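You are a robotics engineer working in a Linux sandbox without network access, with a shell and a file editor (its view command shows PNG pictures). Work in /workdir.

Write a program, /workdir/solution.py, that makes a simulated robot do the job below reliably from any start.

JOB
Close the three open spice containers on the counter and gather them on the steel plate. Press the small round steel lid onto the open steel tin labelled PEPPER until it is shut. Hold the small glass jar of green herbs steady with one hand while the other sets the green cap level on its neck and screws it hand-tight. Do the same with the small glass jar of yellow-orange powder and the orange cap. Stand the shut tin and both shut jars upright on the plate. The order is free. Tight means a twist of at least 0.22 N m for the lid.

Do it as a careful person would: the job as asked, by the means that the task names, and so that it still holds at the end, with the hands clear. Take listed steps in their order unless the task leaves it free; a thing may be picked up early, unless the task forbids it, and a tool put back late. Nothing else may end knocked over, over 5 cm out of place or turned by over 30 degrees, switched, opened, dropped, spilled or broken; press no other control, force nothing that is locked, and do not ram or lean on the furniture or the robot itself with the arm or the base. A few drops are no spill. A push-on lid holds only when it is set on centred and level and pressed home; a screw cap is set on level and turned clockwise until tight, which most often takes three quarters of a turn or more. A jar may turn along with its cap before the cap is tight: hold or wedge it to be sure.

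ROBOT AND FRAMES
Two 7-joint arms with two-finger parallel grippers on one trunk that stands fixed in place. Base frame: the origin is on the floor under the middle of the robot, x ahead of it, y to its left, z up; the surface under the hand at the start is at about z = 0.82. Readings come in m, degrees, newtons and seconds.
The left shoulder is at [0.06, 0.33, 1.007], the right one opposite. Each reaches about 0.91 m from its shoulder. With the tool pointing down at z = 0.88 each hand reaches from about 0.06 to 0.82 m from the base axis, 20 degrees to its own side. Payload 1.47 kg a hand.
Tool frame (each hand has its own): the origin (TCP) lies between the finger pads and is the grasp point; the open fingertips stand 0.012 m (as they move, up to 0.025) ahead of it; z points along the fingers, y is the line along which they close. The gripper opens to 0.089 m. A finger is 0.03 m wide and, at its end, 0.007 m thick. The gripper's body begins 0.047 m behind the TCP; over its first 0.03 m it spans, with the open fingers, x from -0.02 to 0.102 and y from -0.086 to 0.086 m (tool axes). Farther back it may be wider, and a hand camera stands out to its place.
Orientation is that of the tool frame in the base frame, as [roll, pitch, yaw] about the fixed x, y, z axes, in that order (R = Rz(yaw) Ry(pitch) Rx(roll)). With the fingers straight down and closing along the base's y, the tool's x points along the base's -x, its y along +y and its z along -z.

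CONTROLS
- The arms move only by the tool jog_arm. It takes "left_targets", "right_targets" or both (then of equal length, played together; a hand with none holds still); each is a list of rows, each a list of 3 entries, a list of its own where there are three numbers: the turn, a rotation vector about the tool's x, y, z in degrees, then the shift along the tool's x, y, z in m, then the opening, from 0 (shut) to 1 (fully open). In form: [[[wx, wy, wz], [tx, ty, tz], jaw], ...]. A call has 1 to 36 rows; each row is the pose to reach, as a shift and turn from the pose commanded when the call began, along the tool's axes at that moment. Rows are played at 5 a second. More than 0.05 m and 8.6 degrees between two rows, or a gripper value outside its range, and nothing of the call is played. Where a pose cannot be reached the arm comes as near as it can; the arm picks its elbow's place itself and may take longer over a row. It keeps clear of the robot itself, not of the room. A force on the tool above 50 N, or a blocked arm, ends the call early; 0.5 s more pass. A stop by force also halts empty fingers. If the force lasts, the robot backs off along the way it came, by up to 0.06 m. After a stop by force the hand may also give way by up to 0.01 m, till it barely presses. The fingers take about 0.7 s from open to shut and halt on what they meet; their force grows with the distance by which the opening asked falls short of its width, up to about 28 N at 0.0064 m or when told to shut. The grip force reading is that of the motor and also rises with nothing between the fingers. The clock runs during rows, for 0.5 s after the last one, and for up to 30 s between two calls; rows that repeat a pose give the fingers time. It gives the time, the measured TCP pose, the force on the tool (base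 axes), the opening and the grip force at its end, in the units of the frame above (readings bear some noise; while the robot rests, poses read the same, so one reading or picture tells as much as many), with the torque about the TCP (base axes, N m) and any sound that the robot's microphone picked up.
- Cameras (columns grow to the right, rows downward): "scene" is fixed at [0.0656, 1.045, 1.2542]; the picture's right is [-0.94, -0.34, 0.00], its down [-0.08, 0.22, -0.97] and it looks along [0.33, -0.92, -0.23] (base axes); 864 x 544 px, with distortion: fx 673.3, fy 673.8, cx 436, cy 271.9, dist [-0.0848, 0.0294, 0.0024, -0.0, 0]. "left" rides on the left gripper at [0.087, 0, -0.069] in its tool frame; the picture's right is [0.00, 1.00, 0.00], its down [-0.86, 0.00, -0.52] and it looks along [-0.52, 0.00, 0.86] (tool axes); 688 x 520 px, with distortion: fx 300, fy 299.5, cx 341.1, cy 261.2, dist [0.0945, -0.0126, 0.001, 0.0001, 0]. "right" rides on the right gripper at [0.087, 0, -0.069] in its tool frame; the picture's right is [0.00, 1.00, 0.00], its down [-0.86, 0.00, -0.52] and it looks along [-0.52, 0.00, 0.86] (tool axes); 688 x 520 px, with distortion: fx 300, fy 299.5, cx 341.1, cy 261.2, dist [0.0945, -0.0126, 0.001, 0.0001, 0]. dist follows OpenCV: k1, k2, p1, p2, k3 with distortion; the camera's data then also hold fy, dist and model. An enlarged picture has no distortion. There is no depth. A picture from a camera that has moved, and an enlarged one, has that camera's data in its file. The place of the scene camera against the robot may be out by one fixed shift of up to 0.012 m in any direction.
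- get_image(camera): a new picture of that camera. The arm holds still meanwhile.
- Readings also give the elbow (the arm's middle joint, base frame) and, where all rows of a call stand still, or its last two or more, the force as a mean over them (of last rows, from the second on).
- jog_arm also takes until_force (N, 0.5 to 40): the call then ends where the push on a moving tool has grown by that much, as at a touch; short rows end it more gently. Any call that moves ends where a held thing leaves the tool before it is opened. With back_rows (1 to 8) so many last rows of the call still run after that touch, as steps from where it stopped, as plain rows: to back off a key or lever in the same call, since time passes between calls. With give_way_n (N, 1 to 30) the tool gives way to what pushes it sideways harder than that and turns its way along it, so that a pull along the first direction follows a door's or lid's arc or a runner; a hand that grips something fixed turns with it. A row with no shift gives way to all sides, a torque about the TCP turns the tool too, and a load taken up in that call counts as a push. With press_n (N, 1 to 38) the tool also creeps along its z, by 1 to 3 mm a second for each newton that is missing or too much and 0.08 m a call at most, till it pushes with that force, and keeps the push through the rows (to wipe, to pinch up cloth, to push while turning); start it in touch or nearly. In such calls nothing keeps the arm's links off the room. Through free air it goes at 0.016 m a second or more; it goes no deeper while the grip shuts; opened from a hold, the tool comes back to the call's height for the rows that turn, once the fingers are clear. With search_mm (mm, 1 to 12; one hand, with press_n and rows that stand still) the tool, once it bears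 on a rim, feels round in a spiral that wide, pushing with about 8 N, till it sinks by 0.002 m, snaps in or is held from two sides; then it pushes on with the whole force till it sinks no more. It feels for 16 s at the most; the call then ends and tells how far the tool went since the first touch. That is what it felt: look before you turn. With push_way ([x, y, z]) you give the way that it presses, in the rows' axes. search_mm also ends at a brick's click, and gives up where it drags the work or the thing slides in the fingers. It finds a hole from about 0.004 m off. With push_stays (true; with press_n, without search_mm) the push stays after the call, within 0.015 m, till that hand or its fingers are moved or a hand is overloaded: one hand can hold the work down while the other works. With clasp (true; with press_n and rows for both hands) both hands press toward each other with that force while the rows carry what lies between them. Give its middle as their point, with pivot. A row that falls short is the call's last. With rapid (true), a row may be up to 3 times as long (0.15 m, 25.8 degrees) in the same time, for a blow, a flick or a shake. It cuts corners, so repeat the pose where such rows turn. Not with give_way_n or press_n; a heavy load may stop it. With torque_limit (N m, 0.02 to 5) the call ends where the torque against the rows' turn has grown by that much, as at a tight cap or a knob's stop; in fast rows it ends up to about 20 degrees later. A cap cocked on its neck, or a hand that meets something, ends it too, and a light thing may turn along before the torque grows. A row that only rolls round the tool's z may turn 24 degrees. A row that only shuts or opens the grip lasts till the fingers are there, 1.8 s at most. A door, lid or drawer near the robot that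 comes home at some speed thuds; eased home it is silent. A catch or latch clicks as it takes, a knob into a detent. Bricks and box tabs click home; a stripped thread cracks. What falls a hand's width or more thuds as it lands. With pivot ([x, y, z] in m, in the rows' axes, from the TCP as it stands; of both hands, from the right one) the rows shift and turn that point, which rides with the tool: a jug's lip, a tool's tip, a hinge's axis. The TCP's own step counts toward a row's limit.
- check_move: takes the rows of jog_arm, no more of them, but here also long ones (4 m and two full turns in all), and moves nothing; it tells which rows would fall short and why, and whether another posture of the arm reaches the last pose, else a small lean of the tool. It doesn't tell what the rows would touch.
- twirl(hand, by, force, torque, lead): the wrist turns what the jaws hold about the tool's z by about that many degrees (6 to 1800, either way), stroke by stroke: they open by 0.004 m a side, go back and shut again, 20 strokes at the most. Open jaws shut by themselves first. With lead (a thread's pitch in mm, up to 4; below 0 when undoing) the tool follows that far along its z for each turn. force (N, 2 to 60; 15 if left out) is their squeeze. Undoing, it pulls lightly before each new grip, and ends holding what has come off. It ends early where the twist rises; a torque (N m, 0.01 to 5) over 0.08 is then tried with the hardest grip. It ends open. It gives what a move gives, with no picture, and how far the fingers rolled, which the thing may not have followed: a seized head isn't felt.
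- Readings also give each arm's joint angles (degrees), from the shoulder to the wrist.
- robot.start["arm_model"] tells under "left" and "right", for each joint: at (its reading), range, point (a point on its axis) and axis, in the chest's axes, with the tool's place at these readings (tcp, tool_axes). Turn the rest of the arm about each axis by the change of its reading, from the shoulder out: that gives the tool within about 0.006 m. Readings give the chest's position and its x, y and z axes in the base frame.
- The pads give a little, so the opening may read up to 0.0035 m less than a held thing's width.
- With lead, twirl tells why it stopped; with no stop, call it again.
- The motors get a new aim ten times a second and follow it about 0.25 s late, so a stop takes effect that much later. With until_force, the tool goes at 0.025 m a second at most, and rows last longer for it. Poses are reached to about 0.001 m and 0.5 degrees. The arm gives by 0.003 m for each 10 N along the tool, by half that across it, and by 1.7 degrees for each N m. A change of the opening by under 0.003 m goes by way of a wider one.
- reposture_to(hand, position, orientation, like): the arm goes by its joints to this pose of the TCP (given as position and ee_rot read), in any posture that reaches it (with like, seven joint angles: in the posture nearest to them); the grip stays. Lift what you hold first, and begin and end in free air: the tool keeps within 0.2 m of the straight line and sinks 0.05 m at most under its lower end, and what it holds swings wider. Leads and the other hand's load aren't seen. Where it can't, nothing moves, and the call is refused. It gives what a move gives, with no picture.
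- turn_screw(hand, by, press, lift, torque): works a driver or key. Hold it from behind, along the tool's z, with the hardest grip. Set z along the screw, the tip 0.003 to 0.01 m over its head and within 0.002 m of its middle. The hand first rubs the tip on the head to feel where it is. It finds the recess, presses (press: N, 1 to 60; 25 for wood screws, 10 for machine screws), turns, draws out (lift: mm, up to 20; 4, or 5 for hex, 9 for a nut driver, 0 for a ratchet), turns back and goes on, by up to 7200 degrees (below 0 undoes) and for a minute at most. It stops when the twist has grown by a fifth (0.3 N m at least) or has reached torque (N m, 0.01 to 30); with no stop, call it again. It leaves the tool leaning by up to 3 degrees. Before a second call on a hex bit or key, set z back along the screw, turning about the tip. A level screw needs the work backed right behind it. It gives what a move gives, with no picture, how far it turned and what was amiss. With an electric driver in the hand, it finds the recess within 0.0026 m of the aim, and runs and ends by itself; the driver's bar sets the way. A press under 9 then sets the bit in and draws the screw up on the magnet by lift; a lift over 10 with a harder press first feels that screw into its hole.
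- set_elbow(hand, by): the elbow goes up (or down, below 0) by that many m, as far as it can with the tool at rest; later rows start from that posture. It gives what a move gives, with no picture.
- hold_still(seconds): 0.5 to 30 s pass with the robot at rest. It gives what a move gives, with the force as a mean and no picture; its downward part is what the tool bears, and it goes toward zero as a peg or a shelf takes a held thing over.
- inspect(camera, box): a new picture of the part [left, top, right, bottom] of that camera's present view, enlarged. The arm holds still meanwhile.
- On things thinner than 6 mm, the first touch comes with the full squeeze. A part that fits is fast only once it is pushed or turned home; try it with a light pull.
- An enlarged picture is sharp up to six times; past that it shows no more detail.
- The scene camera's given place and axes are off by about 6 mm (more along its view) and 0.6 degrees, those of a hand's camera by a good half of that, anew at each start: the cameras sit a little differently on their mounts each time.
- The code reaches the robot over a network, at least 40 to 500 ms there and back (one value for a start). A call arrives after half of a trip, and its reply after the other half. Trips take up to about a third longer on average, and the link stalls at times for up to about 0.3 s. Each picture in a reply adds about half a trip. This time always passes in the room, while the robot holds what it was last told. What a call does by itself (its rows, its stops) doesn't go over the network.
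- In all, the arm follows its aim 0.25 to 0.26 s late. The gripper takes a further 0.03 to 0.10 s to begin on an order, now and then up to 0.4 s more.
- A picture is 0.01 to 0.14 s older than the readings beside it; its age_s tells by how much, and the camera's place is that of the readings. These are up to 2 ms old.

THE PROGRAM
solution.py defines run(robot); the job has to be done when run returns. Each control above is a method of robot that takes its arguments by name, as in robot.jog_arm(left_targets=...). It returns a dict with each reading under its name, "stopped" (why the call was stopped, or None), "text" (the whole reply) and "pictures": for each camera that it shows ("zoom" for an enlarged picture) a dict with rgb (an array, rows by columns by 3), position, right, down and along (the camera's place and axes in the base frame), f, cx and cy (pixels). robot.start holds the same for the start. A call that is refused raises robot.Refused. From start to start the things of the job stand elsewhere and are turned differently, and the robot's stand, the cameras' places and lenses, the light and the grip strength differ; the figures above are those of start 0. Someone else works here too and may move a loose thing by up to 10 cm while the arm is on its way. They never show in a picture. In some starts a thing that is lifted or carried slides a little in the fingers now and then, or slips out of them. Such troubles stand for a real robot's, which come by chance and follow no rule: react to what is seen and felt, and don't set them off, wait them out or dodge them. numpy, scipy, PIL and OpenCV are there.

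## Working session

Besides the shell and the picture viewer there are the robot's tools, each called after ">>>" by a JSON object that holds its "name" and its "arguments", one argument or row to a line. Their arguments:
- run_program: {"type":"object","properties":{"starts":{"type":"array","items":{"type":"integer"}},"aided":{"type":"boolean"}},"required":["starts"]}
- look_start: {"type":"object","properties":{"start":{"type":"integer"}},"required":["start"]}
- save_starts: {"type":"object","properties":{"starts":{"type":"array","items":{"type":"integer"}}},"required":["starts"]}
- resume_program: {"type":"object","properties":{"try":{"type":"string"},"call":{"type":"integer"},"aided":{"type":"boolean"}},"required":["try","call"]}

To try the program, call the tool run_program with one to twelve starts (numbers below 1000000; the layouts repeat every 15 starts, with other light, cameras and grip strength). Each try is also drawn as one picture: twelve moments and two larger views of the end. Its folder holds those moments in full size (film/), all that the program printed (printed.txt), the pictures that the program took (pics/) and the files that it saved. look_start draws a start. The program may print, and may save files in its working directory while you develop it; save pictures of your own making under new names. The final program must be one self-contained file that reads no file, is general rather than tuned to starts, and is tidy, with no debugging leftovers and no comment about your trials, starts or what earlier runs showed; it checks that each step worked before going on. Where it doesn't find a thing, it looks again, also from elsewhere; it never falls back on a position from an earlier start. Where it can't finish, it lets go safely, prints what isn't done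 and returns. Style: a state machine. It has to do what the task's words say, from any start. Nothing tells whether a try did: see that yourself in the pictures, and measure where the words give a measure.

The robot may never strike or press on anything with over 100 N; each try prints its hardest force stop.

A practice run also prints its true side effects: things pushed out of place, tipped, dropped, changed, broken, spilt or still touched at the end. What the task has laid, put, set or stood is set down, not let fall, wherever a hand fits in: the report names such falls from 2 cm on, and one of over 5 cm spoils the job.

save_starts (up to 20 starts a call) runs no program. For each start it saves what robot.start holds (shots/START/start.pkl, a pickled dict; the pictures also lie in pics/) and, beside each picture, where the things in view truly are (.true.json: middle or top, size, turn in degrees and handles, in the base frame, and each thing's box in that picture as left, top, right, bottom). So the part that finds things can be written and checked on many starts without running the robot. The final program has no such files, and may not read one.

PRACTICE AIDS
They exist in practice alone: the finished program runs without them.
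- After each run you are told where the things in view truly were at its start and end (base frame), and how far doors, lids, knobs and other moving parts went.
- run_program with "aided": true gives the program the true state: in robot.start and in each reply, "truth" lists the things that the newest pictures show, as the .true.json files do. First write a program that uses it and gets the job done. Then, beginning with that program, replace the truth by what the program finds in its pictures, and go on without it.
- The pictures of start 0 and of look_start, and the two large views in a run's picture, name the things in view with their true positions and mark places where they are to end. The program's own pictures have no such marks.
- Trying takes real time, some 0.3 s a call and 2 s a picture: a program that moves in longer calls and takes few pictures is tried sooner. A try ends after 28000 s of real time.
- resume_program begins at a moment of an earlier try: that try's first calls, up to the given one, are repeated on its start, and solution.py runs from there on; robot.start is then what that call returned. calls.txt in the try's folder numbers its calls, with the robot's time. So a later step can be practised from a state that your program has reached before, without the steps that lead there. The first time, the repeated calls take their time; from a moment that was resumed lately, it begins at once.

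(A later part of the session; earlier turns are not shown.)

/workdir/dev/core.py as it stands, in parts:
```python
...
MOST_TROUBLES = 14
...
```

>>> {"name": "run_program", "arguments": {
  "starts": [0,1,2,4,5,6,7,8,9,11,12,13],
  "aided": true
}}

```text
start 0: the program ran to its end; ended at 485 s after 344 calls; force stops 0; side effects: none; picture: runs/015_start0/film.png
truly, at the start (base frame, m): pepper tin middle [0.429, 0.116, 0.857], turned 174.0 degrees; steel dinner plate middle [0.692, 0.041, 0.83], turned -3.0 degrees; spice jar middle [0.434, -0.005, 0.87], turned 179.0 degrees; spice jar middle [0.443, -0.289, 0.87], turned -103.0 degrees; pepper tin lid middle [0.5, 0.27, 0.827], turned -90.0 degrees; lid middle [0.58, -0.17, 0.829], turned -90.0 degrees; lid middle [0.55, 0.03, 0.829], turned -90.0 degrees
truly, at the end (base frame, m): pepper tin middle [0.692, 0.078, 0.861], turned -175.0 degrees; steel dinner plate middle [0.692, 0.041, 0.83], turned -3.0 degrees; spice jar middle [0.728, 0.009, 0.874], turned 155.0 degrees; spice jar middle [0.653, 0.011, 0.874], turned -69.0 degrees; ginger root middle [0.51, -0.54, 0.834], turned -10.0 degrees; onion middle [0.58, -0.48, 0.859], turned -90.0 degrees
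truly, parts that move: right burner knob turns from 0 (shut) to 180 (open) degrees: 0 at the start, 0 to 0 on the way, 0 at the end; lighter button slides from 0 (shut) to 14 (open) mm: -0 at the start, -0 to -0 on the way, -0 at the end; left burner knob turns from 0 (shut) to 180 (open) degrees: 0 at the start, 0 to 0 on the way, 0 at the end; right pot cupboard door turns from 0 (shut) to 108 (open) degrees: 0 at the start, 0 to 0 on the way, 0 at the end; left store cupboard door turns from 0 (shut) to 108 (open) degrees: 0 at the start, 0 to 0 on the way, 0 at the end; right store cupboard door turns from 0 (shut) to 108 (open) degrees: 0 at the start, 0 to 0 on the way, 0 at the end; kitchen scale tare button slides from 0 (shut) to 2 (open) mm: -0 at the start, -0 to -0 on the way, -0 at the end; top right drawer unit drawer slides from 0 (shut) to 475 (open) mm: 0 at the start, 0 to 0 on the way, 0 at the end
GATHER: the right hand falls short of its goal
troubles 1

start 1: the program ran to its end; ended at 515 s after 339 calls; force stops 0; side effects: none; picture: runs/015_start1/film.png
truly, at the start (base frame, m): pepper tin middle [0.359, 0.135, 0.857], turned 24.0 degrees; steel dinner plate middle [0.59, 0.14, 0.83], turned -90.0 degrees; spice jar middle [0.356, -0.032, 0.87], turned 46.0 degrees; spice jar middle [0.415, -0.275, 0.87], turned 123.0 degrees; lid middle [0.48, -0.12, 0.829], turned -90.0 degrees; lid middle [0.45, 0.08, 0.829], turned -90.0 degrees; pepper tin lid middle [0.4, 0.32, 0.827], turned -90.0 degrees; onion middle [0.48, -0.43, 0.859], turned -90.0 degrees; milk pan middle [0.7, -0.24, 0.869], turned -110.0 degrees; right burner knob middle [0.716, 0.159, 0.873], turned to 0.0 degrees (shut 0.0, open 180.0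); ginger root middle [0.41, -0.49, 0.834], turned -10.0 degrees
truly, at the end (base frame, m): pepper tin middle [0.591, 0.176, 0.861], turned 41.0 degrees; steel dinner plate middle [0.59, 0.14, 0.83], turned -90.0 degrees; spice jar middle [0.627, 0.108, 0.874], turned 19.0 degrees; spice jar middle [0.552, 0.108, 0.874], turned 137.0 degrees; ginger root middle [0.41, -0.49, 0.834], turned -10.0 degrees; onion middle [0.48, -0.43, 0.859], turned -90.0 degrees; garlic bulb middle [0.51, -0.5, 0.846], turned -50.0 degrees; dish cloth middle [0.451, -0.771, 0.821], its own corners [[0.275, -0.635, 0.821], [0.315, -0.936, 0.821], [0.617, -0.901, 0.821], [0.577, -0.601, 0.821]], 100% lying open
truly, parts that move: right burner knob turns from 0 (shut) to 180 (open) degrees: 0 at the start, 0 to 0 on the way, 0 at the end; lighter button slides from 0 (shut) to 14 (open) mm: -0 at the start, -0 to -0 on the way, -0 at the end; kitchen scale tare button slides from 0 (shut) to 2 (open) mm: -0 at the start, -0 to -0 on the way, -0 at the end; left burner knob turns from 0 (shut) to 180 (open) degrees: 0 at the start, 0 to 0 on the way, 0 at the end
troubles 0

start 2: the program ran to its end; ended at 2191 s after 1217 calls; force stops 0; side effects: none; picture: runs/015_start2/film.png
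truly, at the start (base frame, m): pepper tin middle [0.395, 0.005, 0.857], turned -39.0 degrees; steel dinner plate middle [0.64, 0.04, 0.83], turned -90.0 degrees; spice jar middle [0.445, -0.12, 0.87], turned -48.0 degrees; spice jar middle [0.386, -0.498, 0.87], turned -177.0 degrees; lid middle [0.5, -0.02, 0.829], turned -90.0 degrees; lid middle [0.53, -0.22, 0.829], turned -90.0 degrees; pepper tin lid middle [0.45, 0.22, 0.827], turned -90.0 degrees
truly, at the end (base frame, m): pepper tin middle [0.397, 0.003, 0.857], turned -39.0 degrees; steel dinner plate middle [0.64, 0.04, 0.83], turned -90.0 degrees; spice jar middle [0.445, -0.12, 0.87], turned -48.0 degrees; spice jar middle [0.386, -0.498, 0.87], turned -177.0 degrees; onion middle [0.53, -0.53, 0.859], turned -90.0 degrees; ginger root middle [0.46, -0.59, 0.834], turned -10.0 degrees; pepper tin lid middle [0.436, 0.331, 0.827], turned 75.0 degrees; garlic bulb middle [0.56, -0.6, 0.846], turned -50.0 degrees
truly, parts that move: right burner knob turns from 0 (shut) to 180 (open) degrees: 0 at the start, 0 to 0 on the way, 0 at the end; left burner knob turns from 0 (shut) to 180 (open) degrees: 0 at the start, 0 to 0 on the way, 0 at the end; right pot cupboard door turns from 0 (shut) to 108 (open) degrees: 0 at the start, 0 to 0 on the way, 0 at the end; left store cupboard door turns from 0 (shut) to 108 (open) degrees: 0 at the start, 0 to 0 on the way, 0 at the end
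SET_LID: the left hand was stopped in row 4 (left hand): the held thing left the tool; the commanded pose is now the measured one
SET_LID: the lid does not go onto the tin
SET_LID: the lid does not go onto the tin
SET_LID: the lid does not go onto the tin
SET_LID: the lid does not go onto the tin
SET_LID: the lid does not go onto the tin
SET_LID: the lid does not go onto the tin
SET_LID: the lid does not go onto the tin
SET_LID: the left hand was stopped in row 7 (left hand): the held thing left the tool; the commanded pose is now the measured one
SET_LID: the lid does not go onto the tin
SET_LID: the lid does not go onto the tin
SET_LID: the lid does not go onto the tin
SET_LID: the lid does not go onto the tin
FETCH: the left hand was stopped in row 4 (left hand): the held thing left the tool; the commanded pose is now the measured one
SET_LID: the lid does not go onto the tin
Not done: the tin is not shut.
Not done: the tin is not on the plate.
Not done: the green jar is not shut.
Not done: the green jar is not on the plate.
Not done: the orange jar is not shut.
Not done: the orange jar is not on the plate.
troubles 15

start 4: the program ran to its end; ended at 734 s after 473 calls; force stops 0; side effects: none; picture: runs/015_start4/film.png
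truly, at the start (base frame, m): pepper tin middle [0.585, 0.344, 0.857], turned -148.0 degrees; steel dinner plate middle [0.64, 0.14, 0.83], turned -90.0 degrees; spice jar middle [0.434, 0.013, 0.87], turned -50.0 degrees; spice jar middle [0.4, -0.345, 0.87], turned -115.0 degrees; pepper tin lid middle [0.45, 0.32, 0.827], turned -90.0 degrees; lid middle [0.5, 0.08, 0.829], turned -90.0 degrees; lid middle [0.53, -0.12, 0.829], turned -90.0 degrees; right burner knob middle [0.766, 0.159, 0.873], turned to 0.0 degrees (shut 0.0, open 180.0)
truly, at the end (base frame, m): pepper tin middle [0.639, 0.177, 0.861], turned 168.0 degrees; steel dinner plate middle [0.64, 0.14, 0.83], turned -90.0 degrees; spice jar middle [0.678, 0.109, 0.874], turned -79.0 degrees; spice jar middle [0.605, 0.11, 0.874], turned -114.0 degrees; ginger root middle [0.46, -0.49, 0.834], turned -10.0 degrees; onion middle [0.53, -0.43, 0.859], turned -90.0 degrees; garlic bulb middle [0.56, -0.5, 0.846], turned -50.0 degrees; kitchen scale tare button middle [0.644, -0.625, 0.839], slid to -0.0 (shut 0.0, open 0.002); dish cloth middle [0.501, -0.771, 0.821], its own corners [[0.325, -0.635, 0.821], [0.365, -0.936, 0.821], [0.667, -0.901, 0.821], [0.627, -0.601, 0.821]], 100% lying open
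truly, parts that move: right burner knob turns from 0 (shut) to 180 (open) degrees: 0 at the start, 0 to 0 on the way, 0 at the end; kitchen scale tare button slides from 0 (shut) to 2 (open) mm: -0 at the start, -0 to -0 on the way, -0 at the end; lighter button slides from 0 (shut) to 14 (open) mm: -0 at the start, -0 to -0 on the way, -0 at the end; left burner knob turns from 0 (shut) to 180 (open) degrees: 0 at the start, 0 to 0 on the way, 0 at the end; right pot cupboard door turns from 0 (shut) to 108 (open) degrees: 0 at the start, 0 to 0 on the way, 0 at the end; left store cupboard door turns from 0 (shut) to 108 (open) degrees: 0 at the start, 0 to 0 on the way, 0 at the end; right store cupboard door turns from 0 (shut) to 108 (open) degrees: 0 at the start, 0 to 0 on the way, 0 at the end; top right drawer unit drawer slides from 0 (shut) to 475 (open) mm: 0 at the start, 0 to 0 on the way, 0 at the end
SET_LID: the lid does not go onto the tin
SET_LID: the lid does not go onto the tin
troubles 2

start 5: the program ran to its end; ended at 550 s after 381 calls; force stops 0; side effects: none; picture: runs/015_start5/film.png
truly, at the start (base frame, m): pepper tin middle [0.61, 0.302, 0.857], turned 66.0 degrees; steel dinner plate middle [0.69, 0.04, 0.83], turned -90.0 degrees; spice jar middle [0.474, -0.084, 0.87], turned -90.0 degrees; spice jar middle [0.547, -0.384, 0.87], turned 155.0 degrees; lid middle [0.55, -0.02, 0.829], turned -90.0 degrees; pepper tin lid middle [0.5, 0.22, 0.827], turned -90.0 degrees; lid middle [0.58, -0.22, 0.829], turned -90.0 degrees
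truly, at the end (base frame, m): pepper tin middle [0.691, 0.074, 0.861], turned 79.0 degrees; steel dinner plate middle [0.69, 0.04, 0.83], turned -90.0 degrees; spice jar middle [0.728, 0.008, 0.874], turned -111.0 degrees; spice jar middle [0.653, 0.009, 0.874], turned 156.0 degrees; ginger root middle [0.51, -0.59, 0.834], turned -10.0 degrees; onion middle [0.58, -0.53, 0.859], turned -90.0 degrees; garlic bulb middle [0.61, -0.6, 0.846], turned -50.0 degrees
truly, parts that move: right burner knob turns from 0 (shut) to 180 (open) degrees: 0 at the start, 0 to 0 on the way, 0 at the end; lighter button slides from 0 (shut) to 14 (open) mm: -0 at the start, -0 to -0 on the way, -0 at the end; left burner knob turns from 0 (shut) to 180 (open) degrees: 0 at the start, 0 to 0 on the way, 0 at the end; right pot cupboard door turns from 0 (shut) to 108 (open) degrees: 0 at the start, 0 to 0 on the way, 0 at the end; left store cupboard door turns from 0 (shut) to 108 (open) degrees: 0 at the start, 0 to 0 on the way, 0 at the end; kitchen scale tare button slides from 0 (shut) to 2 (open) mm: -0 at the start, -0 to -0 on the way, -0 at the end; top right drawer unit drawer slides from 0 (shut) to 475 (open) mm: 0 at the start, 0 to 0 on the way, 0 at the end; right store cupboard door turns from 0 (shut) to 108 (open) degrees: 0 at the start, 0 to 0 on the way, 0 at the end
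troubles 0

start 6: the program ran to its end; ended at 532 s after 343 calls; force stops 0; side effects: none; picture: runs/015_start6/film.png
truly, at the start (base frame, m): pepper tin middle [0.396, 0.102, 0.857], turned 43.0 degrees; steel dinner plate middle [0.64, 0.09, 0.83], turned -90.0 degrees; spice jar middle [0.516, -0.1, 0.87], turned 91.0 degrees; spice jar middle [0.487, -0.265, 0.87], turned 72.0 degrees; pepper tin lid middle [0.45, 0.27, 0.827], turned -90.0 degrees; lid middle [0.53, -0.17, 0.829], turned -90.0 degrees; lid middle [0.5, 0.03, 0.829], turned -90.0 degrees; onion middle [0.53, -0.48, 0.859], turned -90.0 degrees
truly, at the end (base frame, m): pepper tin middle [0.642, 0.126, 0.861], turned 50.0 degrees; steel dinner plate middle [0.64, 0.09, 0.83], turned -90.0 degrees; spice jar middle [0.679, 0.059, 0.874], turned 117.0 degrees; spice jar middle [0.605, 0.057, 0.874], turned 80.0 degrees; ginger root middle [0.46, -0.54, 0.834], turned -10.0 degrees; onion middle [0.53, -0.48, 0.859], turned -90.0 degrees
truly, parts that move: right burner knob turns from 0 (shut) to 180 (open) degrees: 0 at the start, 0 to 0 on the way, 0 at the end; lighter button slides from 0 (shut) to 14 (open) mm: -0 at the start, -0 to -0 on the way, -0 at the end; left burner knob turns from 0 (shut) to 180 (open) degrees: 0 at the start, 0 to 0 on the way, 0 at the end; kitchen scale tare button slides from 0 (shut) to 2 (open) mm: -0 at the start, -0 to -0 on the way, -0 at the end
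troubles 0

start 7: the program ran to its end; ended at 509 s after 308 calls; force stops 0; side effects: none; picture: runs/015_start7/film.png
truly, at the start (base frame, m): pepper tin middle [0.522, 0.315, 0.857], turned -3.0 degrees; steel dinner plate middle [0.64, 0.04, 0.83], turned -90.0 degrees; spice jar middle [0.498, -0.158, 0.87], turned -120.0 degrees; spice jar middle [0.464, -0.367, 0.87], turned -68.0 degrees; lid middle [0.53, -0.22, 0.829], turned -90.0 degrees; pepper tin lid middle [0.45, 0.22, 0.827], turned -90.0 degrees; lid middle [0.5, -0.02, 0.829], turned -90.0 degrees
truly, at the end (base frame, m): pepper tin middle [0.64, 0.077, 0.861], turned -8.0 degrees; steel dinner plate middle [0.64, 0.04, 0.83], turned -90.0 degrees; spice jar middle [0.677, 0.009, 0.874], turned -130.0 degrees; spice jar middle [0.604, 0.009, 0.874], turned -63.0 degrees; onion middle [0.53, -0.53, 0.859], turned -90.0 degrees; ginger root middle [0.46, -0.59, 0.834], turned -10.0 degrees; garlic bulb middle [0.56, -0.6, 0.846], turned -50.0 degrees
truly, parts that move: right burner knob turns from 0 (shut) to 180 (open) degrees: 0 at the start, 0 to 0 on the way, 0 at the end; left burner knob turns from 0 (shut) to 180 (open) degrees: 0 at the start, 0 to 0 on the way, 0 at the end; right pot cupboard door turns from 0 (shut) to 108 (open) degrees: 0 at the start, 0 to 0 on the way, 0 at the end; left store cupboard door turns from 0 (shut) to 108 (open) degrees: 0 at the start, 0 to 0 on the way, 0 at the end; right store cupboard door turns from 0 (shut) to 108 (open) degrees: 0 at the start, 0 to 0 on the way, 0 at the end; kitchen scale tare button slides from 0 (shut) to 2 (open) mm: -0 at the start, -0 to -0 on the way, -0 at the end; top right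 drawer unit drawer slides from 0 (shut) to 475 (open) mm: 0 at the start, 0 to 0 on the way, 0 at the end
troubles 0

start 8: the program ran to its end; ended at 757 s after 486 calls; force stops 0; side effects: none; picture: runs/015_start8/film.png
truly, at the start (base frame, m): pepper tin middle [0.467, 0.142, 0.857], turned 43.0 degrees; steel dinner plate middle [0.64, 0.09, 0.83], turned -90.0 degrees; spice jar middle [0.363, 0.104, 0.87], turned -64.0 degrees; spice jar middle [0.592, -0.327, 0.87], turned 106.0 degrees; pepper tin lid middle [0.45, 0.27, 0.827], turned -90.0 degrees; lid middle [0.5, 0.03, 0.829], turned -90.0 degrees; lid middle [0.53, -0.17, 0.829], turned -90.0 degrees
truly, at the end (base frame, m): pepper tin middle [0.641, 0.126, 0.861], turned 49.0 degrees; steel dinner plate middle [0.64, 0.09, 0.83], turned -90.0 degrees; spice jar middle [0.678, 0.057, 0.874], turned -92.0 degrees; spice jar middle [0.6, 0.059, 0.874], turned 141.0 degrees; ginger root middle [0.46, -0.54, 0.834], turned -10.0 degrees; onion middle [0.53, -0.48, 0.859], turned -90.0 degrees
truly, parts that move: right burner knob turns from 0 (shut) to 180 (open) degrees: 0 at the start, 0 to 0 on the way, 0 at the end; lighter button slides from 0 (shut) to 14 (open) mm: -0 at the start, -0 to -0 on the way, -0 at the end; left burner knob turns from 0 (shut) to 180 (open) degrees: 0 at the start, 0 to 0 on the way, 0 at the end; right pot cupboard door turns from 0 (shut) to 108 (open) degrees: 0 at the start, 0 to 0 on the way, 0 at the end; left store cupboard door turns from 0 (shut) to 108 (open) degrees: 0 at the start, 0 to 0 on the way, 0 at the end; kitchen scale tare button slides from 0 (shut) to 2 (open) mm: -0 at the start, -0 to -0 on the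 way, -0 at the end; gas cock turns from 0 (shut) to 90 (open) degrees: 90 at the start, 90 to 90 on the way, 90 at the end; right store cupboard door turns from 0 (shut) to 108 (open) degrees: 0 at the start, 0 to 0 on the way, 0 at the end
SET_LID: the lid does not go onto the tin
troubles 1

start 9: the program ran to its end; ended at 658 s after 413 calls; force stops 0; side effects: none; picture: runs/015_start9/film.png
truly, at the start (base frame, m): pepper tin middle [0.393, 0.125, 0.857], turned 136.0 degrees; steel dinner plate middle [0.64, 0.09, 0.83], turned -90.0 degrees; spice jar middle [0.467, -0.084, 0.87], turned 36.0 degrees; spice jar middle [0.424, -0.294, 0.87], turned 28.0 degrees; lid middle [0.5, 0.03, 0.829], turned -90.0 degrees; lid middle [0.53, -0.17, 0.829], turned -90.0 degrees; pepper tin lid middle [0.45, 0.27, 0.827], turned -90.0 degrees
truly, at the end (base frame, m): pepper tin middle [0.64, 0.126, 0.861], turned 129.0 degrees; steel dinner plate middle [0.64, 0.09, 0.83], turned -90.0 degrees; spice jar middle [0.677, 0.058, 0.874], turned 17.0 degrees; spice jar middle [0.602, 0.059, 0.874], turned 50.0 degrees; ginger root middle [0.46, -0.54, 0.834], turned -10.0 degrees; onion middle [0.53, -0.48, 0.859], turned -90.0 degrees; garlic bulb middle [0.56, -0.55, 0.846], turned -50.0 degrees
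truly, parts that move: right burner knob turns from 0 (shut) to 180 (open) degrees: 0 at the start, 0 to 0 on the way, 0 at the end; lighter button slides from 0 (shut) to 14 (open) mm: -0 at the start, -0 to -0 on the way, -0 at the end; left burner knob turns from 0 (shut) to 180 (open) degrees: 0 at the start, 0 to 0 on the way, 0 at the end; kitchen scale tare button slides from 0 (shut) to 2 (open) mm: -0 at the start, -0 to -0 on the way, -0 at the end
SET_LID: the lid does not go onto the tin
troubles 1

start 11: the program ran to its end; ended at 559 s after 359 calls; force stops 0; side effects: none; picture: runs/015_start11/film.png
truly, at the start (base frame, m): pepper tin middle [0.475, -0.13, 0.857], turned -151.0 degrees; steel dinner plate middle [0.69, 0.04, 0.83], turned -90.0 degrees; spice jar middle [0.413, 0.065, 0.87], turned -9.0 degrees; spice jar middle [0.514, -0.391, 0.87], turned -147.0 degrees; pepper tin lid middle [0.5, 0.22, 0.827], turned -90.0 degrees; lid middle [0.55, -0.02, 0.829], turned -90.0 degrees; lid middle [0.58, -0.22, 0.829], turned -90.0 degrees
truly, at the end (base frame, m): pepper tin middle [0.691, 0.076, 0.861], turned -127.0 degrees; steel dinner plate middle [0.69, 0.04, 0.83], turned -90.0 degrees; spice jar middle [0.728, 0.009, 0.874], turned -40.0 degrees; spice jar middle [0.652, 0.009, 0.874], turned -141.0 degrees; ginger root middle [0.51, -0.59, 0.834], turned -10.0 degrees; onion middle [0.58, -0.53, 0.859], turned -90.0 degrees; garlic bulb middle [0.61, -0.6, 0.846], turned -50.0 degrees
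truly, parts that move: right burner knob turns from 0 (shut) to 180 (open) degrees: 0 at the start, 0 to 0 on the way, 0 at the end; lighter button slides from 0 (shut) to 14 (open) mm: -0 at the start, -0 to -0 on the way, -0 at the end; left burner knob turns from 0 (shut) to 180 (open) degrees: 0 at the start, 0 to 0 on the way, 0 at the end; left store cupboard door turns from 0 (shut) to 108 (open) degrees: 0 at the start, 0 to 0 on the way, 0 at the end; kitchen scale tare button slides from 0 (shut) to 2 (open) mm: -0 at the start, -0 to -0 on the way, -0 at the end; top right drawer unit drawer slides from 0 (shut) to 475 (open) mm: 0 at the start, 0 to 0 on the way, 0 at the end
GATHER: the right hand falls short of its goal
troubles 1

start 12: the program ran to its end; ended at 753 s after 498 calls; force stops 0; side effects: thali was pushed out of place; picture: runs/015_start12/film.png
truly, at the start (base frame, m): pepper tin middle [0.423, 0.089, 0.857], turned -114.0 degrees; steel dinner plate middle [0.64, 0.04, 0.83], turned -90.0 degrees; spice jar middle [0.554, -0.145, 0.87], turned -97.0 degrees; spice jar middle [0.422, -0.174, 0.87], turned 155.0 degrees; pepper tin lid middle [0.45, 0.22, 0.827], turned -90.0 degrees; lid middle [0.5, -0.02, 0.829], turned -90.0 degrees; lid middle [0.53, -0.22, 0.829], turned -90.0 degrees
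truly, at the end (base frame, m): pepper tin middle [0.66, 0.165, 0.861], turned -86.0 degrees; steel dinner plate middle [0.671, 0.13, 0.83], turned -71.0 degrees; spice jar middle [0.678, 0.009, 0.87], turned -120.0 degrees; spice jar middle [0.423, -0.174, 0.87], turned 156.0 degrees; onion middle [0.53, -0.53, 0.859], turned -90.0 degrees; ginger root middle [0.46, -0.59, 0.834], turned -10.0 degrees; garlic bulb middle [0.56, -0.6, 0.846], turned -50.0 degrees; lid middle [0.423, -0.174, 0.915], turned -85.0 degrees
truly, parts that move: right burner knob turns from 0 (shut) to 180 (open) degrees: 0 at the start, 0 to 0 on the way, 0 at the end; lighter button slides from 0 (shut) to 14 (open) mm: -0 at the start, -0 to -0 on the way, -0 at the end; left burner knob turns from 0 (shut) to 180 (open) degrees: 0 at the start, 0 to 0 on the way, 0 at the end; left store cupboard door turns from 0 (shut) to 108 (open) degrees: 0 at the start, 0 to 0 on the way, 0 at the end; gas cock turns from 0 (shut) to 90 (open) degrees: 90 at the start, 90 to 90 on the way, 90 at the end; right store cupboard door turns from 0 (shut) to 108 (open) degrees: 0 at the start, 0 to 0 on the way, 0 at the end
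MAKE_ROOM: there is no room to work on the orange jar
MAKE_ROOM: there is no room to work on the orange jar
MAKE_ROOM: there is no room to work on the orange jar
MAKE_ROOM: there is no room to work on the orange jar
MAKE_ROOM: there is no room to work on the orange jar
MAKE_ROOM: there is no room to work on the orange jar
MAKE_ROOM: there is no room to work on the orange jar
MAKE_ROOM: there is no room to work on the orange jar
MAKE_ROOM: there is no room to work on the orange jar
MAKE_ROOM: there is no room to work on the orange jar
MAKE_ROOM: there is no room to work on the orange jar
MAKE_ROOM: there is no room to work on the orange jar
MAKE_ROOM: there is no room to work on the orange jar
MAKE_ROOM: there is no room to work on the orange jar
MAKE_ROOM: there is no room to work on the orange jar
Not done: the orange jar is not on the plate.
troubles 15

start 13: the program ran to its end; ended at 535 s after 330 calls; force stops 0; side effects: none; picture: runs/015_start13/film.png
truly, at the start (base frame, m): pepper tin middle [0.582, 0.083, 0.857], turned -34.0 degrees; steel dinner plate middle [0.638, 0.274, 0.83], turned 1.0 degrees; spice jar middle [0.379, 0.101, 0.87], turned 21.0 degrees; spice jar middle [0.353, -0.188, 0.87], turned -176.0 degrees; pepper tin lid middle [0.45, 0.32, 0.827], turned -90.0 degrees; lid middle [0.53, -0.12, 0.829], turned -90.0 degrees; lid middle [0.5, 0.08, 0.829], turned -90.0 degrees; right burner knob middle [0.766, 0.159, 0.873], turned to 0.0 degrees (shut 0.0, open 180.0)
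truly, at the end (base frame, m): pepper tin middle [0.636, 0.31, 0.861], turned -8.0 degrees; steel dinner plate middle [0.638, 0.274, 0.83], turned 1.0 degrees; spice jar middle [0.675, 0.242, 0.874], turned -12.0 degrees; spice jar middle [0.6, 0.243, 0.874], turned -78.0 degrees; ginger root middle [0.46, -0.49, 0.834], turned -10.0 degrees; onion middle [0.53, -0.43, 0.859], turned -90.0 degrees; pepper tin lid middle [0.636, 0.31, 0.895], turned -98.0 degrees; lid middle [0.6, 0.243, 0.919], turned 4.0 degrees; dish cloth middle [0.501, -0.771, 0.821], its own corners [[0.325, -0.635, 0.821], [0.365, -0.936, 0.821], [0.667, -0.902, 0.821], [0.627, -0.602, 0.821]], 100% lying open
truly, parts that move: right burner knob turns from 0 (shut) to 180 (open) degrees: 0 at the start, 0 to 0 on the way, 0 at the end; kitchen scale tare button slides from 0 (shut) to 2 (open) mm: -0 at the start, -0 to -0 on the way, -0 at the end; lighter button slides from 0 (shut) to 14 (open) mm: -0 at the start, -0 to -0 on the way, -0 at the end; left burner knob turns from 0 (shut) to 180 (open) degrees: 0 at the start, 0 to 0 on the way, 0 at the end
troubles 0
```

```bash
cd /workdir
ls runs/015_start12 && grep -v "^\[" runs/015_start12/trace.txt | cut -c1-210 | sed 's/stopped in row/row/; s/ (left hand)//; s/ (right hand)//; s/the force on the tool changed by as much as was asked.*/touch/' | awk '/^GATHER/{f=1} f' | head -60
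```

```text
calls.txt
film
film.png
log.pkl
pics
printed.txt
solution.py
trace.txt
GATHER call 81 t 109.6 tin
   locate call 83 l plate/plate az -27 dip 68 xy [0.6401 0.0399] moved 2.6 rise 1.6 shown 1.00 ERR [ 0.1 -0.1] z 0.83 tilt 0
   locate call 88 l tin/lid az -34 dip 90 xy [0.4295 0.0849] moved 0.5 rise -0.1 shown 1.00 ERR [ 0.5 -0.1] z 0.857 tilt 0
   load call 98 tin w 0.078 slid [-0.2  0.3 -0.2] tilt 0
   load call 103 tin w 0.078 slid [-0.2  0.6 -0. ] tilt 0
     call 106 jog_arm left [0.6413, 0.0774, 0.8893] F [-0.9, -0.2, 0.5] w 0.078 row 12: touch
SURVEY call 108 t 142.3 tin
   identify {'plate': [0.64, 0.04], 'green jar': [0.555, -0.144], 'orange jar': [0.427, -0.17], 'tin': [0.641, 0.077], 'green cap': [0.501, -0.021], 'orange cap': [0.531, -0.22]} []
CALIBRATE call 115 t 148.9 tin
CHOOSE call 115 t 148.9 tin
MAKE_ROOM call 115 t 148.9 green jar
   locate call 122 r green jar/green jar az 31 dip 90 xy [ 0.5544 -0.1448] moved 1.2 rise -1.7 shown 0.83 ERR [0.4 0.2] z 0.87 tilt 0
   load call 128 green jar w 0.0424 slid [-0.9 -0.  -0.1] tilt 0
   load call 132 green jar w 0.0424 slid [-0.7 -0.4 -0.9] tilt 0
     call 135 jog_arm right [0.5393, -0.142, 0.8931] F [-1.0, -0.3, 0.0] w 0.0424 row 11: touch
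CHOOSE call 137 t 180.1 green jar
FETCH call 137 t 180.1 green jar
   locate call 143 r green cap/green cap az 35 dip 90 xy [ 0.5008 -0.0198] moved 1.7 rise -2.2 shown 1.00 ERR [0.8 0.2] z 0.829 tilt 0
   load call 149 green cap w 0.0388 slid [-1.1  0.2 -0.9] tilt 0
HOLD call 149 t 195.4 green jar
   locate call 158 r green jar/green jar az -25 dip 90 xy [ 0.5395 -0.1414] moved 0.4 rise -2.4 shown 0.83 ERR [0.5 0.6] z 0.87 tilt 0
   locate call 162 r green jar/green jar az -25 dip 90 xy [ 0.5393 -0.1419] moved 0.5 rise -3.9 shown 0.61 ERR [0.3 0.1] z 0.87 tilt 0
SET_CAP call 162 t 219.9 green jar
   load call 163 green cap w 0.0388 slid [-1.4 -0.2 -0.7] tilt 0
     call 166 jog_arm right [0.5416, -0.1436, 0.9459] F [0.1, 0.5, 1.4] w 0.0388 row 9: touch
     call 167 jog_arm right [0.5396, -0.1423, 0.9342] F [-0.4, -0.6, 1.3] w 0.0388 row 4: it sank and bears again, or is held from two sides; the commanded pose is now the measured one [
SCREW call 167 t 231.7 green jar
GATHER call 211 t 297.1 green jar
   locate call 215 l plate/plate az -27 dip 68 xy [0.6401 0.0402] moved 0.1 rise 1.5 shown 0.99 ERR [0.1 0.2] z 0.83 tilt 0
   locate call 220 l green jar/green cap az -35 dip 68 xy [ 0.5379 -0.1418] moved 1.4 rise -7.5 shown 0.98 ERR [-0.1  0.2] z 0.87 tilt 0
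   load call 228 green jar w 0.0384 slid [-9.5 -0.6 26. ] tilt 0
   load call 231 green jar w 0.0381 slid [-9.6  0.2 26.1] tilt 0
     call 234 jog_arm left [0.6774, 0.0089, 0.9206] F [-0.8, 0.1, 0.5] w 0.0381 row 2: touch
SURVEY call 236 t 332.1 green jar
   identify {'plate': [0.669, 0.13], 'green jar': [0.677, 0.009], 'orange jar': [0.423, -0.173], 'tin': [0.641, 0.077], 'orange cap': [0.531, -0.22]} []
CALIBRATE call 243 t 339.0 green jar
CHOOSE call 243 t 339.0 green jar
FETCH call 245 t 344.7 orange jar
   locate call 253 r orange cap/orange cap az 33 dip 90 xy [ 0.5306 -0.2197] moved 0.3 rise -0.1 shown 0.99 ERR [0.6 0.3] z 0.829 tilt 0
   load call 261 orange cap w 0.0388 slid [-0.2  0.3 -0.4] tilt 0
HOLD call 261 t 364.5 orange jar
   locate call 270 r orange jar/orange jar az -49 dip 90 xy [ 0.4225 -0.1737] moved 0.8 rise -1.1 shown 0.81 ERR [0.5 0.3] z 0.87 tilt 0
   locate call 274 r orange jar/orange jar az -49 dip 90 xy [ 0.4224 -0.1724] moved 1.3 rise -11.0 shown 0.77 ERR [0.4 1.6] z 0.87 tilt 0
SET_CAP call 274 t 389.6 orange jar
   load call 275 orange cap w 0.0388 slid [-0.6 -0.5  0.2] tilt 0
     call 278 jog_arm right [0.4211, -0.1728, 0.9475] F [0.8, 0.6, 0.5] w 0.0388 row 7: touch
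     call 279 jog_arm right [0.4227, -0.1744, 0.9361] F [-0.5, 0.2, 1.3] w 0.0388 row 4: it sank and bears again, or is held from two sides; the commanded pose is now the measured one ['
SCREW call 279 t 400.1 orange jar
MAKE_ROOM call 326 t 467.5 orange jar
  TROUBLE there is no room to work on the orange jar call 326 {'left': ([0.3599, 0.5005, 1.1503], [-27.2, -23.3, -1.7, 109.5, -0.6, 93.8, -13.9]), 'right': ([0.4026, -0.291, 1.0487], [-7.7, -26.9, 11.2, 128.6, 
RECOVER call 326 t 467.5 orange jar
SURVEY call 330 t 477.8 orange jar
   identify {'plate': [0.669, 0.13], 'green jar': [0.677, 0.009], 'orange jar': [0.424, -0.173], 'tin': [0.641, 0.077]} []
CALIBRATE call 336 t 482.5 orange jar
CHOOSE call 336 t 482.5 orange jar
MAKE_ROOM call 336 t 482.5 orange jar
  TROUBLE there is no room to work on the orange jar call 336 {'left': ([0.46, 0.1899, 1.1998], [1.3, -27.2, 16.3, 112.0, 0.1, 70.3, 17.4]), 'right': ([0.46, -0.1899, 1.1996], [1.6, -26.9, 16.1, 111.7, -0.2, 70
RECOVER call 336 t 482.5 orange jar
SURVEY call 342 t 495.5 orange jar
   identify {'plate': [0.67, 0.13], 'green jar': [0.677, 0.009], 'orange jar': [0.425, -0.176], 'tin': [0.641, 0.077]} []
```

```bash
cd /workdir && grep -v "^\[" runs/015_start2/trace.txt | cut -c1-210 | sed 's/stopped in row/row/; s/ (left hand)//; s/ (right hand)//; s/the force on the tool changed by as much as was asked.*/touch/' | head -64 | tail -56; echo; for s in 0 1 2 4 5 6 7 8 9 11 12 13; do echo "== $s"; grep "load call" runs/015_start$s/trace.txt | python -c "
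import sys,re
for l in sys.stdin:
    m = re.search(r'slid \[(.*)\] tilt (\d+)', l)
    if m and (max(abs(float(x)) for x in m.group(1).split()) > 1.9 or int(m.group(2)) > 2): print(l.strip())
" | head -12; done
```

```text
FETCH call 36 t 59.8 tin
   locate call 40 l lid/lid az -16 dip 90 xy [0.4502 0.2202] moved 3.7 rise -0.3 shown 0.99 ERR [0.2 0.2] z 0.827 tilt 0
   load call 46 lid w 0.0764 slid [ 0.2  0.4 -0.8] tilt 0
SET_LID call 46 t 76.6 tin
     call 47 jog_arm left [0.4517, 0.2187, 0.999] F [-0.3, 0.0, -0.4] w 0.0 row 4: the held thing left the tool; the commanded pose is now the measured one ['heard: thud']
  TROUBLE the left hand was row 4: the held thing left the tool; the commanded pose is now the measured one call 47 {'left': ([0.4517, 0.2187, 0.999], [-9.8, -14.4, 23.5, 125.4, 6.0, 67.8
RECOVER call 47 t 79.6 tin
SURVEY call 53 t 88.8 tin
   identify {'plate': [0.642, 0.038], 'green jar': [0.447, -0.117], 'orange jar': [0.385, -0.499], 'tin': [0.397, 0.004], 'lid': [0.468, 0.337], 'green cap': [0.504, -0.024], 'orange cap': [0.532, -0.221]} []
CALIBRATE call 59 t 94.9 tin
CHOOSE call 59 t 94.9 tin
FETCH call 61 t 102.3 tin
   locate call 65 l lid/lid az 1 dip 90 xy [0.4665 0.3392] moved 2.7 rise 2.6 shown 1.00 ERR [-0.5  0.2] z 0.827 tilt 180
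   load call 71 lid w 0.0765 slid [-0.1 -0.1 -0.5] tilt 179
SET_LID call 71 t 120.1 tin
   locate call 78 l tin/tin az -34 dip 90 xy [0.3952 0.0054] moved 2.7 rise -0.2 shown 1.00 ERR [0.2 0.4] z 0.857 tilt 0
   load call 79 lid w 0.0765 slid [ 0.   0.3 -0.3] tilt 179
     call 82 jog_arm left [0.3901, 0.0111, 0.9161] F [0.5, 0.2, 0.0] w 0.0765 row 8: touch
     call 85 jog_arm left [0.3995, 0.005, 0.9126] F [0.9, -0.5, 0.5] w 0.0765 row 2: touch
     call 88 jog_arm left [0.4023, 0.0026, 0.9126] F [-0.6, -0.4, -0.6] w 0.0765 row 3: touch
     call 91 jog_arm left [0.4042, 0.0, 0.9125] F [-1.6, -0.3, 0.9] w 0.0765 row 3: touch
     call 94 jog_arm left [0.4066, -0.0025, 0.9124] F [-0.6, -0.4, 0.4] w 0.0765 row 3: touch
     call 97 jog_arm left [0.4091, -0.0052, 0.9124] F [1.0, -0.6, 0.1] w 0.0765 row 3: touch
     call 100 jog_arm left [0.4114, -0.0081, 0.9123] F [-0.2, 0.8, -0.1] w 0.0765 row 3: touch
     call 103 jog_arm left [0.4136, -0.0109, 0.9125] F [-0.1, 0.2, -0.1] w 0.0765 row 4: touch
     call 106 jog_arm left [0.4148, -0.0152, 0.9122] F [0.6, 0.5, -0.6] w 0.0765 row 3: touch
     call 109 jog_arm left [0.4165, -0.0183, 0.912] F [-0.3, -0.3, 0.4] w 0.0765 row 3: touch
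     call 112 jog_arm left [0.4174, -0.021, 0.9124] F [0.6, 0.4, 0.6] w 0.0765 row 3: touch
     call 115 jog_arm left [0.4182, -0.024, 0.9122] F [0.3, 0.3, 0.0] w 0.0765 row 3: touch
     call 118 jog_arm left [0.4191, -0.0283, 0.9122] F [-1.0, 0.4, 0.2] w 0.0765 row 4: touch
     call 121 jog_arm left [0.4192, -0.0318, 0.912] F [0.7, -0.5, 0.4] w 0.0765 row 3: touch
     call 124 jog_arm left [0.4196, -0.0347, 0.9122] F [0.7, 0.4, -0.7] w 0.0765 row 3: touch
     call 127 jog_arm left [0.4188, -0.0381, 0.912] F [0.1, -0.3, 0.9] w 0.0765 row 3: touch
     call 130 jog_arm left [0.4189, -0.0411, 0.912] F [1.0, -0.8, 1.5] w 0.0765 row 4: touch
     call 133 jog_arm left [0.4188, -0.0454, 0.9118] F [-0.2, -1.0, 0.2] w 0.0765 row 3: touch
  TROUBLE the lid does not go onto the tin call 133 {'left': ([0.4188, -0.0454, 0.9118], [18.1, 14.5, 30.4, 110.4, -8.6, 57.6, -45.5]), 'right': ([0.3598, -0.5, 1.1498], [-25.9, -23.5, -2.7, 109.7, -1.1, 93.7, 
RECOVER call 133 t 231.0 tin
   load call 139 lid w 0.0765 slid [-0.2  0.2 -0.7] tilt 179
     call 142 jog_arm left [0.4662, 0.3408, 0.8376] F [1.1, 0.5, 0.3] w 0.0765 row 11: touch
SURVEY call 149 t 260.1 tin
   identify {'plate': [0.641, 0.038], 'green jar': [0.447, -0.119], 'orange jar': [0.386, -0.504], 'tin': [0.398, 0.004], 'lid': [0.465, 0.338], 'green cap': [0.502, -0.023], 'orange cap': [0.534, -0.221]} []
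CALIBRATE call 155 t 267.1 tin
CHOOSE call 155 t 267.1 tin
FETCH call 157 t 274.0 tin
   locate call 161 l lid/lid az 1 dip 90 xy [0.4648 0.3412] moved 2.7 rise 2.6 shown 1.00 ERR [-0.2  0.2] z 0.827 tilt 180
   load call 167 lid w 0.0766 slid [-0.3  0.2 -0.4] tilt 180
SET_LID call 167 t 290.6 tin
   locate call 170 l tin/tin az -34 dip 90 xy [0.3953 0.0051] moved 2.9 rise -0.1 shown 1.00 ERR [0.3 0.1] z 0.857 tilt 0
   load call 171 lid w 0.0766 slid [0.2 0.1 0.1] tilt 179
     call 174 jog_arm left [0.3882, 0.0102, 0.9169] F [-0.2, -0.4, 1.4] w 0.0766 row 7: touch
     call 177 jog_arm left [0.3975, 0.0033, 0.9135] F [-0.3, -0.7, 0.2] w 0.0766 row 3: touch
     call 180 jog_arm left [0.4004, 0.0015, 0.9135] F [-0.5, 0.2, 0.4] w 0.0766 row 3: touch
     call 183 jog_arm left [0.4032, -0.0013, 0.9134] F [-0.3, 0.4, 0.3] w 0.0766 row 3: touch
     call 186 jog_arm left [0.4055, -0.0038, 0.9133] F [-0.3, 0.0, 0.5] w 0.0766 row 3: touch
     call 189 jog_arm left [0.4076, -0.006, 0.9133] F [-0.7, -0.4, 1.1] w 0.0766 row 3: touch
     call 192 jog_arm left [0.4104, -0.0094, 0.9132] F [1.0, -0.1, -0.1] w 0.0766 row 4: touch

== 0
== 1
== 2
load call 71 lid w 0.0765 slid [-0.1 -0.1 -0.5] tilt 179
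load call 79 lid w 0.0765 slid [ 0.   0.3 -0.3] tilt 179
load call 139 lid w 0.0765 slid [-0.2  0.2 -0.7] tilt 179
load call 167 lid w 0.0766 slid [-0.3  0.2 -0.4] tilt 180
load call 171 lid w 0.0766 slid [0.2 0.1 0.1] tilt 179
load call 229 lid w 0.0766 slid [-3.9 -0.1 -0.1] tilt 179
load call 259 lid w 0.076 slid [ 0.6  0.6 -0.3] tilt 180
load call 265 lid w 0.076 slid [ 0.4  0.2 -0.7] tilt 179
load call 323 lid w 0.076 slid [ 0.3  0.  -0.1] tilt 180
load call 349 lid w 0.0764 slid [ 0.8  0.1 -0.2] tilt 180
load call 355 lid w 0.0764 slid [ 0.1  0.3 -0.2] tilt 180
load call 417 lid w 0.0758 slid [-5.7 -0.4 -0.5] tilt 180
== 4
load call 91 lid w 0.078 slid [-0.6  0.3 -0.2] tilt 4
load call 167 lid w 0.0764 slid [-0.9  0.1 -0.7] tilt 4
load call 386 orange cap w 0.0391 slid [ 0.1 -0.1 -3.9] tilt 0
load call 450 orange jar w 0.0426 slid [ 2.3 -0.1  1. ] tilt 1
load call 455 orange jar w 0.0426 slid [ 2.9 -0.4  0.7] tilt 1
== 5
== 6
== 7
load call 287 orange jar w 0.0416 slid [-1.   0.5  5.5] tilt 0
load call 290 orange jar w 0.0416 slid [-0.6 -0.2  9.2] tilt 0
== 8
load call 109 lid w 0.0786 slid [ 1.   0.1 -1.3] tilt 18
== 9
load call 100 lid w 0.0772 slid [-0.5  0.  -1. ] tilt 17
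load call 329 orange cap w 0.0388 slid [-0.1  0.1 -2. ] tilt 2
load call 395 orange jar w 0.0417 slid [ 0.4 -0.1  2.2] tilt 0
== 11
load call 129 green cap w 0.039 slid [-1.   0.6 -3.7] tilt 0
== 12
load call 228 green jar w 0.0384 slid [-9.5 -0.6 26. ] tilt 0
load call 231 green jar w 0.0381 slid [-9.6  0.2 26.1] tilt 0
== 13
```

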